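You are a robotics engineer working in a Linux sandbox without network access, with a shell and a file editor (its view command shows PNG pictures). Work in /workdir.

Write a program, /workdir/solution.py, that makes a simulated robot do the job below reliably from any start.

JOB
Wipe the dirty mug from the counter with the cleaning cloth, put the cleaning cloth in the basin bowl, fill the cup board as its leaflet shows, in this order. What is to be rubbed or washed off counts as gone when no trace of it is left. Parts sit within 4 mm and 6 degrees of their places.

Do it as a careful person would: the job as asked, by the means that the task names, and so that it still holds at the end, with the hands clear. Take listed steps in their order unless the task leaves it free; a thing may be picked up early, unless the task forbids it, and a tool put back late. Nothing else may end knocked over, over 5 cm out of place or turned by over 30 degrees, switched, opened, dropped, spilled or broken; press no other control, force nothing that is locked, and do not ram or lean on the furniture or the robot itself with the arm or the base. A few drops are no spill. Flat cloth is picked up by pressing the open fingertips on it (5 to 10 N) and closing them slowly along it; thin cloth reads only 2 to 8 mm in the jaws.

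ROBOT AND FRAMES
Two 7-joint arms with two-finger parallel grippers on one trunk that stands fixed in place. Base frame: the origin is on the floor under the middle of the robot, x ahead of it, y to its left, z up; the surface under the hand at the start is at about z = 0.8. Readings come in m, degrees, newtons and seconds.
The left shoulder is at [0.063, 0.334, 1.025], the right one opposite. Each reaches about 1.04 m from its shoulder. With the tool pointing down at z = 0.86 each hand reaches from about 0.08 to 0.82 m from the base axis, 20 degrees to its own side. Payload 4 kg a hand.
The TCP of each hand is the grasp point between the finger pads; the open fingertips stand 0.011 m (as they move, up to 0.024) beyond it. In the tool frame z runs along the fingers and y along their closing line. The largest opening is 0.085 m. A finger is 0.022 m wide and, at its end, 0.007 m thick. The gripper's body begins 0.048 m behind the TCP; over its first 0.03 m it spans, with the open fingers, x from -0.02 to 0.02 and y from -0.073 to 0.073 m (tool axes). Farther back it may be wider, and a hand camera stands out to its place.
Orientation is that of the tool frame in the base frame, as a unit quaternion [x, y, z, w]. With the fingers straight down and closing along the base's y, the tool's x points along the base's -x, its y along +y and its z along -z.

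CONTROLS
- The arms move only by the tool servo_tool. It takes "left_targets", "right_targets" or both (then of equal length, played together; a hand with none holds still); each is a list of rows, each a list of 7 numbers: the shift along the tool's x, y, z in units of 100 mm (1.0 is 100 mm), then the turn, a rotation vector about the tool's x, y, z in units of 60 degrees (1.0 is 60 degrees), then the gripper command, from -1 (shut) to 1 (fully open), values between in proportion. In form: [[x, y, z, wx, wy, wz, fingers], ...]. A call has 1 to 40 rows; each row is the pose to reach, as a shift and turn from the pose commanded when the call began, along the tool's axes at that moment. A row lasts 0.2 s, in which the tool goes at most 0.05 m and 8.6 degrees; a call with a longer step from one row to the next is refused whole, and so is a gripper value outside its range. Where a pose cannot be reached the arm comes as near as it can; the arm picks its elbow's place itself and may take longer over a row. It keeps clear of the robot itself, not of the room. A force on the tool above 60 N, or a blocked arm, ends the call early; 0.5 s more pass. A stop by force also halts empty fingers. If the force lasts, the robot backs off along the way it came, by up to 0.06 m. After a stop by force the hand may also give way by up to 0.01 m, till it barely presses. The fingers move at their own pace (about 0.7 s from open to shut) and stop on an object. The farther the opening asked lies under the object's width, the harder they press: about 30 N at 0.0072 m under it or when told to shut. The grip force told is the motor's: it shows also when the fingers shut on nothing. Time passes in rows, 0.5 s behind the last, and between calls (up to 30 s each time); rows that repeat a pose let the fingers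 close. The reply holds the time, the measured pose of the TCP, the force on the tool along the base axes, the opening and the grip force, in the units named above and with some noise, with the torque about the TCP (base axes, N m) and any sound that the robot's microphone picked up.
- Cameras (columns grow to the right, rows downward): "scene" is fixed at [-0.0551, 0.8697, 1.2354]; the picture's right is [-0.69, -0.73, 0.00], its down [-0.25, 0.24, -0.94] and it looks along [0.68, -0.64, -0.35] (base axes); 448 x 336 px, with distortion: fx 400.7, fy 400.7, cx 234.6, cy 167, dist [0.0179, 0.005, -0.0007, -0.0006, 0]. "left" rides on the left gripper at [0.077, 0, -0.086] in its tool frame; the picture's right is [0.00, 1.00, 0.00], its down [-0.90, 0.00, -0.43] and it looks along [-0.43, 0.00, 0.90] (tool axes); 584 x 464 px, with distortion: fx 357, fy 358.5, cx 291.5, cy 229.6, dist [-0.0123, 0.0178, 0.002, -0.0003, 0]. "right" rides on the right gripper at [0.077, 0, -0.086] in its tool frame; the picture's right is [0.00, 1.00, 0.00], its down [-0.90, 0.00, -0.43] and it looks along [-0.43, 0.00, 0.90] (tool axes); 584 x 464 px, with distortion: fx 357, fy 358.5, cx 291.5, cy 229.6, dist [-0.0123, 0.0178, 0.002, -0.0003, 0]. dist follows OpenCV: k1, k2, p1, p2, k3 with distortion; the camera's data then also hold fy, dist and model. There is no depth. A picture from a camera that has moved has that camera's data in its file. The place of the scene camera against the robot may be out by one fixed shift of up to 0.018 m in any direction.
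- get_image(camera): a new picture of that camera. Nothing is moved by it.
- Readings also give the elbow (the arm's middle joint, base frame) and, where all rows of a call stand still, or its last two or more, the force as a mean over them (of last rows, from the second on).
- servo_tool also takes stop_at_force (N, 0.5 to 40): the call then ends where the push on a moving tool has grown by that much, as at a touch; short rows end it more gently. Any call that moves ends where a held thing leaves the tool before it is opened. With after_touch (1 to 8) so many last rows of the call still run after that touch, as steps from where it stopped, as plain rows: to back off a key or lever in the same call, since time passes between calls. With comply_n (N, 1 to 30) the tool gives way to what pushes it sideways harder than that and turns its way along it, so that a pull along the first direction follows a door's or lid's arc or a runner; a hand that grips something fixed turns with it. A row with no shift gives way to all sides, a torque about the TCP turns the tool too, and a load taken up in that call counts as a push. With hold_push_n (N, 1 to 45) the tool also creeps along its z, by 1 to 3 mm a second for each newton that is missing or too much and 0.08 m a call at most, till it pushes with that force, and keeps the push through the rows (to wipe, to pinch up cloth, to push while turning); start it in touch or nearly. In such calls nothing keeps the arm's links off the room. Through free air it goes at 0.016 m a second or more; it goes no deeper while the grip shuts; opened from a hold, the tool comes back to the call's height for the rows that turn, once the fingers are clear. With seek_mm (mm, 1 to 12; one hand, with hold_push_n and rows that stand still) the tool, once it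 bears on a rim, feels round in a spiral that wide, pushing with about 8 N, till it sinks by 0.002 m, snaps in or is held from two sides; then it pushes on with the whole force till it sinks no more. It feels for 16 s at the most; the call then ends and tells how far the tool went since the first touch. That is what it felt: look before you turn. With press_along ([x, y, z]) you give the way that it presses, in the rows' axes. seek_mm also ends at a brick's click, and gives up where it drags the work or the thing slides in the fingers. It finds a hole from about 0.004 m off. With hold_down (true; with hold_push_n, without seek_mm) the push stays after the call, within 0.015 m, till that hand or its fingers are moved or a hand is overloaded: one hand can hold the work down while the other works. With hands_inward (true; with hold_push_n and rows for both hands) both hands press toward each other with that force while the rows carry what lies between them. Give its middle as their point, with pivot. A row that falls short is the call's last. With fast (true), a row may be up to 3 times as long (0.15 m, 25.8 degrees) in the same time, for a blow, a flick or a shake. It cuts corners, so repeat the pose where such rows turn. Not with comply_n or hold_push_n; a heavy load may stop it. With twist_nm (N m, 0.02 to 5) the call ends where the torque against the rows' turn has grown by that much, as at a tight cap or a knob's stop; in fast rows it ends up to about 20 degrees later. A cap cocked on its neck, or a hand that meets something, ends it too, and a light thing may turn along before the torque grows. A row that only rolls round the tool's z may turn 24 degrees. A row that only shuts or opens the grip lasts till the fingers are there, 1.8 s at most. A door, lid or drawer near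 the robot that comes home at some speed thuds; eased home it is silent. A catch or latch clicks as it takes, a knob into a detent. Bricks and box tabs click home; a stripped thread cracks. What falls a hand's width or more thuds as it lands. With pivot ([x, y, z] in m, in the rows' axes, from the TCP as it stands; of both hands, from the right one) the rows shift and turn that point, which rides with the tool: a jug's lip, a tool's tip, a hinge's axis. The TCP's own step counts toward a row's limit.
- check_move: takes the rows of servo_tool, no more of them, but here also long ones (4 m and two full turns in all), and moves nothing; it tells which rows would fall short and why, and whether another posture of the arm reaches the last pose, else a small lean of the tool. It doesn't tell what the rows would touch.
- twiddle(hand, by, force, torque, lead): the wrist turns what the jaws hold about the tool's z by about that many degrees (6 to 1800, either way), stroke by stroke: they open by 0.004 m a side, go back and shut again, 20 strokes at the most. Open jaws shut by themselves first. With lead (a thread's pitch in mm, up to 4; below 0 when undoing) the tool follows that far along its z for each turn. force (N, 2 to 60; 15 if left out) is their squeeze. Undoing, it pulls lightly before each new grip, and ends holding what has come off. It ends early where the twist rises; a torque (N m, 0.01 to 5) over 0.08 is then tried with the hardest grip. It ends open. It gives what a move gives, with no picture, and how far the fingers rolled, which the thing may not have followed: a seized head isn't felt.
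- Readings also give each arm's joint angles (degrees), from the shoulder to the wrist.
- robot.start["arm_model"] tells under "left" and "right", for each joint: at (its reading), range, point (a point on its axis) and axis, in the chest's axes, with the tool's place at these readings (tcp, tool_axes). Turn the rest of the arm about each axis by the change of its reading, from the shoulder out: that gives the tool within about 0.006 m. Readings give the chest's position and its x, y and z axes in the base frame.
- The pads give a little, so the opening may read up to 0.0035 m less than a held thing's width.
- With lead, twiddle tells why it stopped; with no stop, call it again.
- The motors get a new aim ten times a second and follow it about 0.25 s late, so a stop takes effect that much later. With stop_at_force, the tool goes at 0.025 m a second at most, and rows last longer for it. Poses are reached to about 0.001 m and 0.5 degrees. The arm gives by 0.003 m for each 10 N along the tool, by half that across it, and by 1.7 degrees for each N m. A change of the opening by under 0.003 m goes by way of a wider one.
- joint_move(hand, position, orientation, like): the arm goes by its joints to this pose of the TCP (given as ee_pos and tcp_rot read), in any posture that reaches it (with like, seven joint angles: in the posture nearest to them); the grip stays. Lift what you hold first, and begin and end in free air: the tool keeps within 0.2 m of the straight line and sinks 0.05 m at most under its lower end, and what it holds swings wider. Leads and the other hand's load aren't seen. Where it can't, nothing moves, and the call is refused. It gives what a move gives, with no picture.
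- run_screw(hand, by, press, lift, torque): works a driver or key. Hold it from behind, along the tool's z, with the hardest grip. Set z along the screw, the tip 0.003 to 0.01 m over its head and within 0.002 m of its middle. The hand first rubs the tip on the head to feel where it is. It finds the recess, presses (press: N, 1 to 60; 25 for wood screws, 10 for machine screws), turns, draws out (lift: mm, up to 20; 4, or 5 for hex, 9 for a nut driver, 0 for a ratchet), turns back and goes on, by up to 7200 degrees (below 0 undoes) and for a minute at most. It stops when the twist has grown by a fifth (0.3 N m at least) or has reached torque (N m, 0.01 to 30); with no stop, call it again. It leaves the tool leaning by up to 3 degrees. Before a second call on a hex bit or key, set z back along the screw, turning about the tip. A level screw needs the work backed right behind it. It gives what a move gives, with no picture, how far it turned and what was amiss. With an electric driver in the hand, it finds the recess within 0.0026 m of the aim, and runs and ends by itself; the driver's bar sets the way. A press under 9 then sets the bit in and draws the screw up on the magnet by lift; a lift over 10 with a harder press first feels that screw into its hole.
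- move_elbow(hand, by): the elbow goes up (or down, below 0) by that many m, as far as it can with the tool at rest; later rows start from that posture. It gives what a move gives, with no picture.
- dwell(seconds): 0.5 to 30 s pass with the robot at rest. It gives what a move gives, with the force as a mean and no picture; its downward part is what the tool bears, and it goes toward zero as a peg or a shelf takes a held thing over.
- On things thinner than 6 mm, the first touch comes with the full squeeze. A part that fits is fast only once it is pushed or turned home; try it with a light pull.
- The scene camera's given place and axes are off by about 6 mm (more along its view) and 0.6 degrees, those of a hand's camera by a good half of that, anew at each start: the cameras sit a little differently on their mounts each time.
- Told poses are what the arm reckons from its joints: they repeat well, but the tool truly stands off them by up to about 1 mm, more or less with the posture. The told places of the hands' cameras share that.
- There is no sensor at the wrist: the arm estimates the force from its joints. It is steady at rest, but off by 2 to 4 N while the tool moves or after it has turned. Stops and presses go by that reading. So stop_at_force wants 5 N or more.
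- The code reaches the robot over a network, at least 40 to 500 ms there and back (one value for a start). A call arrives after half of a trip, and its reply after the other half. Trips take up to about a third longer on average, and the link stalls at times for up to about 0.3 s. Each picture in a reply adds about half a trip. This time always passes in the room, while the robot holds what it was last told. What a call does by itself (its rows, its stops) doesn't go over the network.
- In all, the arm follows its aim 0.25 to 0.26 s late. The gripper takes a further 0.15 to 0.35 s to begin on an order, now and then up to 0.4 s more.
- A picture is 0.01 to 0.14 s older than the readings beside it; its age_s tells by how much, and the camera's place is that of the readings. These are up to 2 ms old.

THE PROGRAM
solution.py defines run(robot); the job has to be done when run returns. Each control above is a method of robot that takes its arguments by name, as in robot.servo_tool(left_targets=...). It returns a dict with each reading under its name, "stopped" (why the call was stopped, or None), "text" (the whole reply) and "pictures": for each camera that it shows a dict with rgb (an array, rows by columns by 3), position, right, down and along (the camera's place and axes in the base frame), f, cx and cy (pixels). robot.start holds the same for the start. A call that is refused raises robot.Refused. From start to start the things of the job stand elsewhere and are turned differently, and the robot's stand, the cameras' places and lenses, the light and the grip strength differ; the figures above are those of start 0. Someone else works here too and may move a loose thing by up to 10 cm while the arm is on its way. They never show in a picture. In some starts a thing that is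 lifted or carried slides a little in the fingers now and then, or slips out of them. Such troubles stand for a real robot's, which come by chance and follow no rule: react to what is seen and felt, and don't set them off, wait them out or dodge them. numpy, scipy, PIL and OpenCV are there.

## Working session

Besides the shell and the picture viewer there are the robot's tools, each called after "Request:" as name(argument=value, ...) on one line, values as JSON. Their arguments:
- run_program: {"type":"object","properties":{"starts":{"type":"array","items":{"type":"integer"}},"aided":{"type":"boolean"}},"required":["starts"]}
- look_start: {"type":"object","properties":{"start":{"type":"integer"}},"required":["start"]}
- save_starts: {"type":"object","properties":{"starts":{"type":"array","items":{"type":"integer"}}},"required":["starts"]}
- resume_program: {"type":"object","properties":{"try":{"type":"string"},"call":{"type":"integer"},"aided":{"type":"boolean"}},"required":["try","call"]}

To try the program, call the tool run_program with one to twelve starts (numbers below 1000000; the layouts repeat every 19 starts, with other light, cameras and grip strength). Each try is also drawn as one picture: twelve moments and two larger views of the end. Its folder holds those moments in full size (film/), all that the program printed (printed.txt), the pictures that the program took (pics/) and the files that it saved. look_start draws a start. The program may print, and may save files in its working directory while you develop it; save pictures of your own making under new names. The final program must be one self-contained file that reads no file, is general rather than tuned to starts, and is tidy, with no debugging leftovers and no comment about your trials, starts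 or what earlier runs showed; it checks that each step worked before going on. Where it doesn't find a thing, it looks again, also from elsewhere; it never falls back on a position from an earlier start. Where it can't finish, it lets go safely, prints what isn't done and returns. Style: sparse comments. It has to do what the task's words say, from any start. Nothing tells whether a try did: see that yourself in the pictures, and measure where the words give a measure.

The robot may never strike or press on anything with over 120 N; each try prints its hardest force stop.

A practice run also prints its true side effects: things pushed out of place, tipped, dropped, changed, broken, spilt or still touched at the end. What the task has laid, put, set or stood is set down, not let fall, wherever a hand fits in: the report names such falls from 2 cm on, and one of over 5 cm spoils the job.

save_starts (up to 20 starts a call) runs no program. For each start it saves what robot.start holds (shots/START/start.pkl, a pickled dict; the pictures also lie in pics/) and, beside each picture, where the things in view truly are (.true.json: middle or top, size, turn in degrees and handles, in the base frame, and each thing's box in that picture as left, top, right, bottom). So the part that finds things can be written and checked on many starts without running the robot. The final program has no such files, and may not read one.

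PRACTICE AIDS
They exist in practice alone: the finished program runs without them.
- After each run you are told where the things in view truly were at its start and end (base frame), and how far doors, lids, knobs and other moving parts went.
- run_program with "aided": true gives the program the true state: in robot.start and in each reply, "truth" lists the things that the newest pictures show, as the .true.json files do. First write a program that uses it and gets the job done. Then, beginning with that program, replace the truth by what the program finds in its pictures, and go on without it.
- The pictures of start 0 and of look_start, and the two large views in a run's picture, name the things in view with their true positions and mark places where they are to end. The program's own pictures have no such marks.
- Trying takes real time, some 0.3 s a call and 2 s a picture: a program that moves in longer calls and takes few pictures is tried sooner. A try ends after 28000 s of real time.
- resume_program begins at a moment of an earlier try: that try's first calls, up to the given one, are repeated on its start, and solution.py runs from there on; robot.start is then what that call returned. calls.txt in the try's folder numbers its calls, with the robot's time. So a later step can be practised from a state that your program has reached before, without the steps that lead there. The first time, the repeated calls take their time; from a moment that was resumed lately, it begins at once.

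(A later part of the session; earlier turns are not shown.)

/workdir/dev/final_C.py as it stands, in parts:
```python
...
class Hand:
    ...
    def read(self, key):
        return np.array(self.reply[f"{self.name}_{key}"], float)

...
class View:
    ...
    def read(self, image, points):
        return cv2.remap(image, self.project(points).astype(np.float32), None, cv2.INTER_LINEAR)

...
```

View /tmp/last.png

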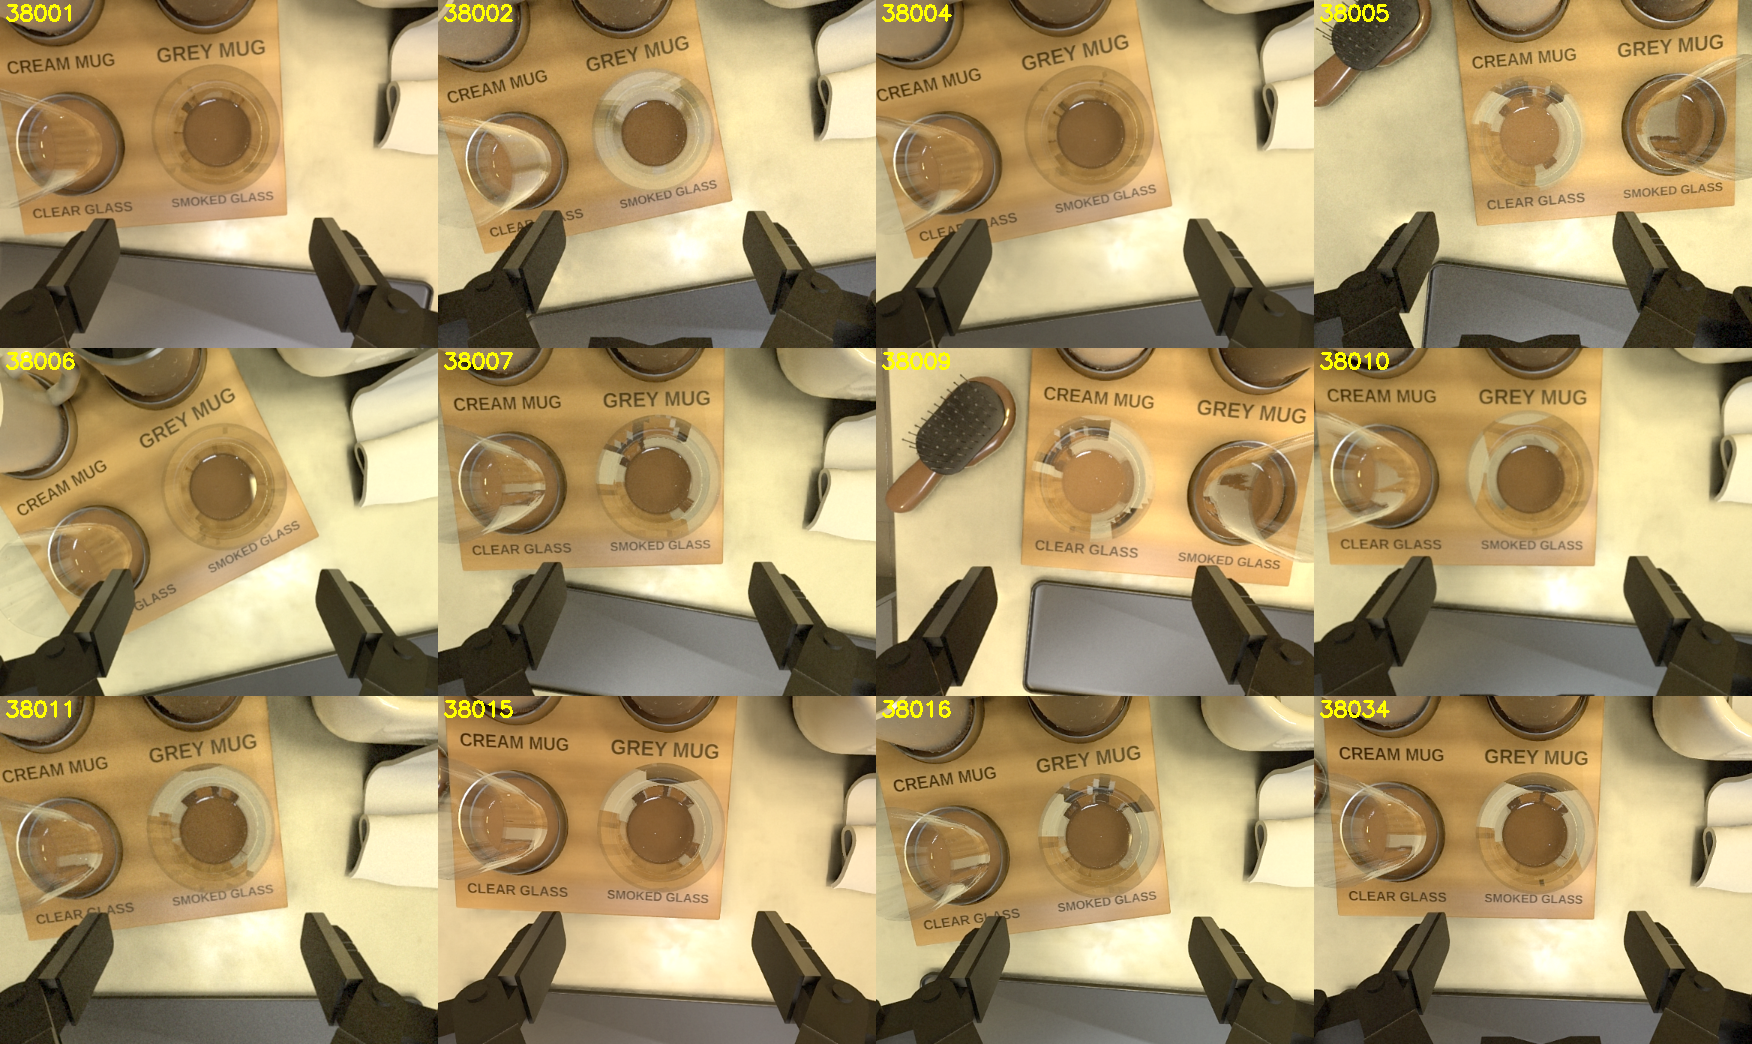

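View /tmp/mg.png

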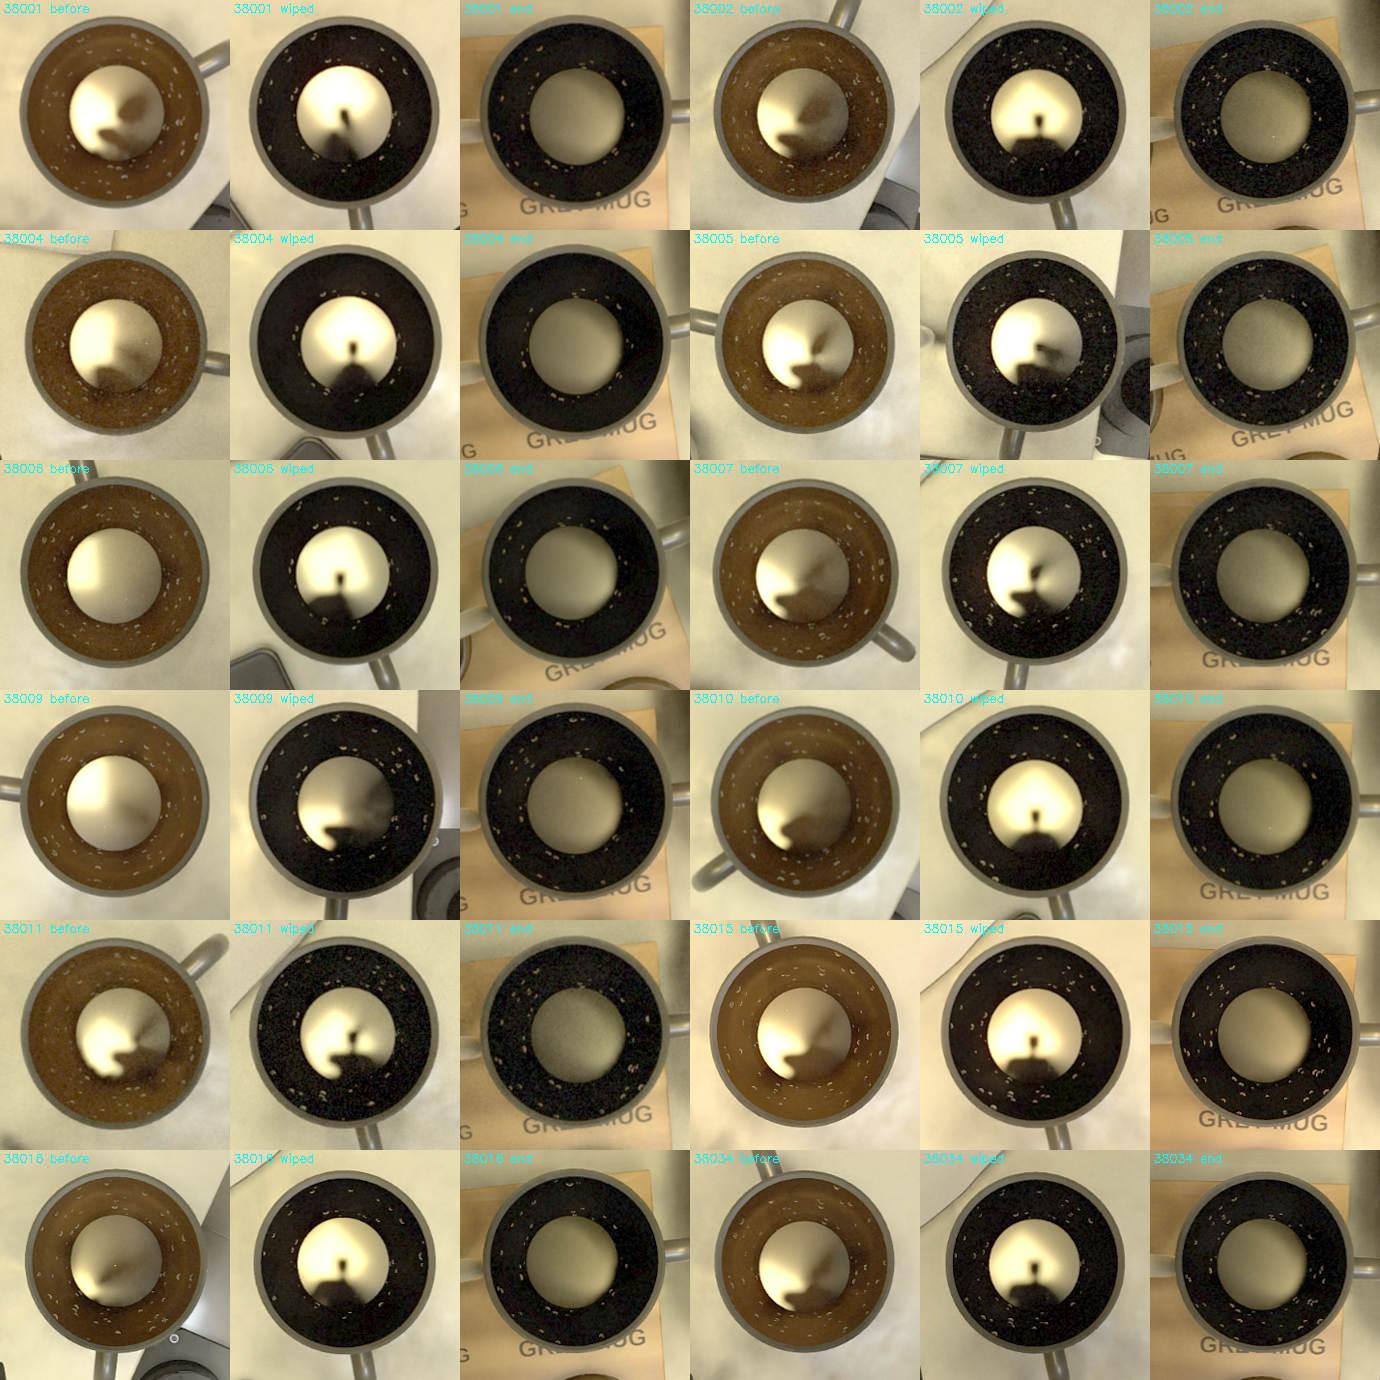

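```bash
cd /workdir; cat dev/trouble.py; cat dev/endcheck.py; python3 dev/trouble.py 020_start38004 020_start38006 020_start38011 020_start38034; ls runs/020_start38001/pics/*left.png | tail -8
```

```text
"""pictures round each back_off of unlogged runs"""
exec(open('/workdir/dev/lib.py').read())
ims=[];labs=[]
for run in sys.argv[1:]:
    calls=[l.split() for l in open(f'/workdir/runs/{run}/calls.txt')]; J=[int(c[0]) for c in calls if c[-1]=='joint_move'][2:]
    firsts=[j for j in J if any(0<k-j<7 for k in J) and not any(0<j-k<7 for k in J)]; print(run,J,firsts)
    F={int(os.path.basename(f)[:3]):f for f in shots(run)}; G=[int(c[0]) for c in calls if c[-1]=='get_image']; M=dict(zip(G,sorted(F)))
    for j in firsts:
        for g in [g for g in G if g<j][-3:]+[g for g in G if g>j][:1]:
            p=raw(F[M[g]]); ims.append(p['rgb']); labs.append(f'{run[9:]} c{g} {os.path.basename(F[M[g]])} {p["position"].round(2)}')
        print(' | '.join(f'{c[0]} {c[1]} {c[-1][:3]}' for c in calls[j-14:j]))
tile(ims,4,'/tmp/t.png',scale=0.55,labels=labs)
"""rows: start | board x y yaw | grey x y yaw | cream x y yaw | clear x y | smoked x y | 4 coasters x y"""
exec(open('/workdir/dev/lib.py').read())
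for line in sys.stdin:
    if not line.strip(): continue
    n,*v=line.split(); v=np.array(v,float); P=lambda i: np.array([v[i]/1000,v[i+1]/1000,0])
    B=Board(P(0),v[2]); S=[B.point(r) for r in RECESSES]
    off=[apart(P(3)-0.019*heading(v[5]),S[1]),apart(P(6)-0.019*heading(v[8]),S[0]),apart(P(9),S[2]),apart(P(11),S[3])]
    mid=[apart(P(3),S[1]+0.019*heading(v[2])),apart(P(6),S[0]+0.019*heading(v[2]))]
    co=[min(apart(P(i),s) for s in S) for i in range(13,len(v),2)]
    print(n,'cups',(1000*np.array(off)).round(1),'mug middles',(1000*np.array(mid)).round(1),'yaw',v[5]-v[2],v[8]-v[2],'coasters',(1000*np.array(co)).round(1))
020_start38004 [135, 140] [135]
122 367.3 ser | 123 369.4 ser | 124 370.8 ser | 125 373.1 ser | 126 373.4 get | 127 377.6 ser | 128 377.9 get | 129 381.1 ser | 130 381.4 get | 131 383.3 ser | 132 384.5 ser | 133 385.4 ser | 134 386.4 ser | 135 387.5 joi
020_start38006 [211, 216] [211]
198 577.2 ser | 199 577.6 get | 200 579.7 ser | 201 582.5 ser | 202 584.2 ser | 203 585.9 ser | 204 589.1 ser | 205 592.6 ser | 206 593.2 get | 207 595.6 ser | 208 597.0 ser | 209 598.0 ser | 210 599.3 ser | 211 600.5 joi
020_start38011 [229, 234] [229]
216 509.3 ser | 217 510.9 ser | 218 511.0 get | 219 512.5 ser | 220 514.9 ser | 221 516.1 ser | 222 517.3 ser | 223 521.3 ser | 224 521.5 get | 225 523.4 ser | 226 524.4 ser | 227 525.3 ser | 228 526.1 ser | 229 528.2 joi
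020_start38034 [288, 293, 312] [288]
275 690.0 ser | 276 692.1 ser | 277 692.3 get | 278 698.5 ser | 279 698.8 get | 280 702.1 ser | 281 702.4 get | 282 706.1 ser | 283 707.7 ser | 284 708.6 ser | 285 709.8 ser | 286 710.8 ser | 287 711.9 ser | 288 715.3 joi
runs/020_start38001/pics/376_left.png
runs/020_start38001/pics/378_left.png
runs/020_start38001/pics/382_left.png
runs/020_start38001/pics/384_left.png
runs/020_start38001/pics/391_left.png
runs/020_start38001/pics/393_left.png
runs/020_start38001/pics/395_left.png
runs/020_start38001/pics/397_left.png
```

View /tmp/t.png

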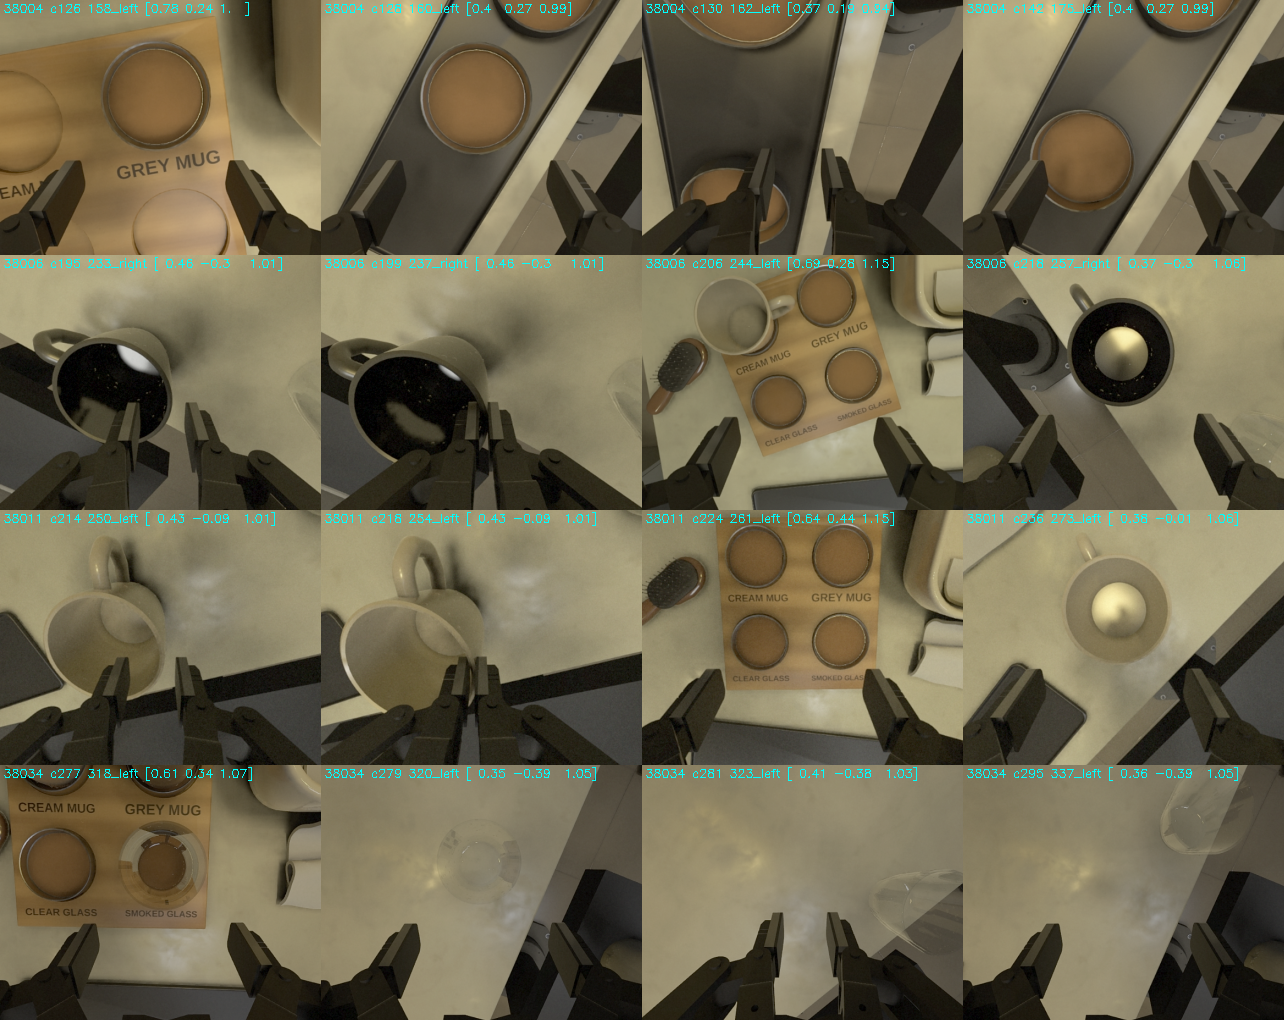

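View /workdir/runs/020_start38001/pics/391_left.png

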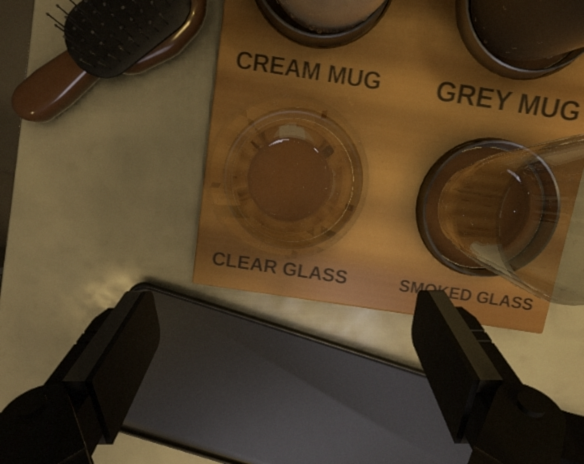

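```bash
cd /workdir; cmp solution.py dev/final_C.py && echo "same as tried"; grep -n -i -E "truth|DBG|open\(|pickle|imwrite|imread|np\.load|/tmp|start [0-9]|runs/|TODO" solution.py; echo ---; grep -n "print(" solution.py; echo ---; grep -n "#" solution.py; python3 -m pyflakes solution.py 2>&1 | head; python3 - <<'E'
import ast,re
s=open('/workdir/solution.py').read(); t=ast.parse(s)
names=[n.name for n in ast.walk(t) if isinstance(n,(ast.FunctionDef,ast.ClassDef))]
names+=[x.id for n in t.body if isinstance(n,ast.Assign) for tg in n.targets for x in ast.walk(tg) if isinstance(x,ast.Name)]
print('unused:',[n for n in names if len(re.findall(r'\b'+n+r'\b',s))<2])
E
```

```text
same as tried
---
933:                print("Trouble:", trouble)
1340:            print(f"Giving up, as {trouble}. Not done: {'; '.join(list(steps)[done:])}.")
1345:    print("Done.")
---
218:MUGS, GLASSES = (GREY_MUG, CREAM_MUG), (SMOKED_GLASS, CLEAR_GLASS)  # the darker one first
231:# Balls in the tool frame, as x, y, z and radius.
244:    sunk: float = None  # the bearing of its low side, if it stands askew
387:            if kind is not COASTER:  # a cup that comes loose ahead of the fingers is pushed over by them
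python3.13: No module named pyflakes
unused: ['run']
```

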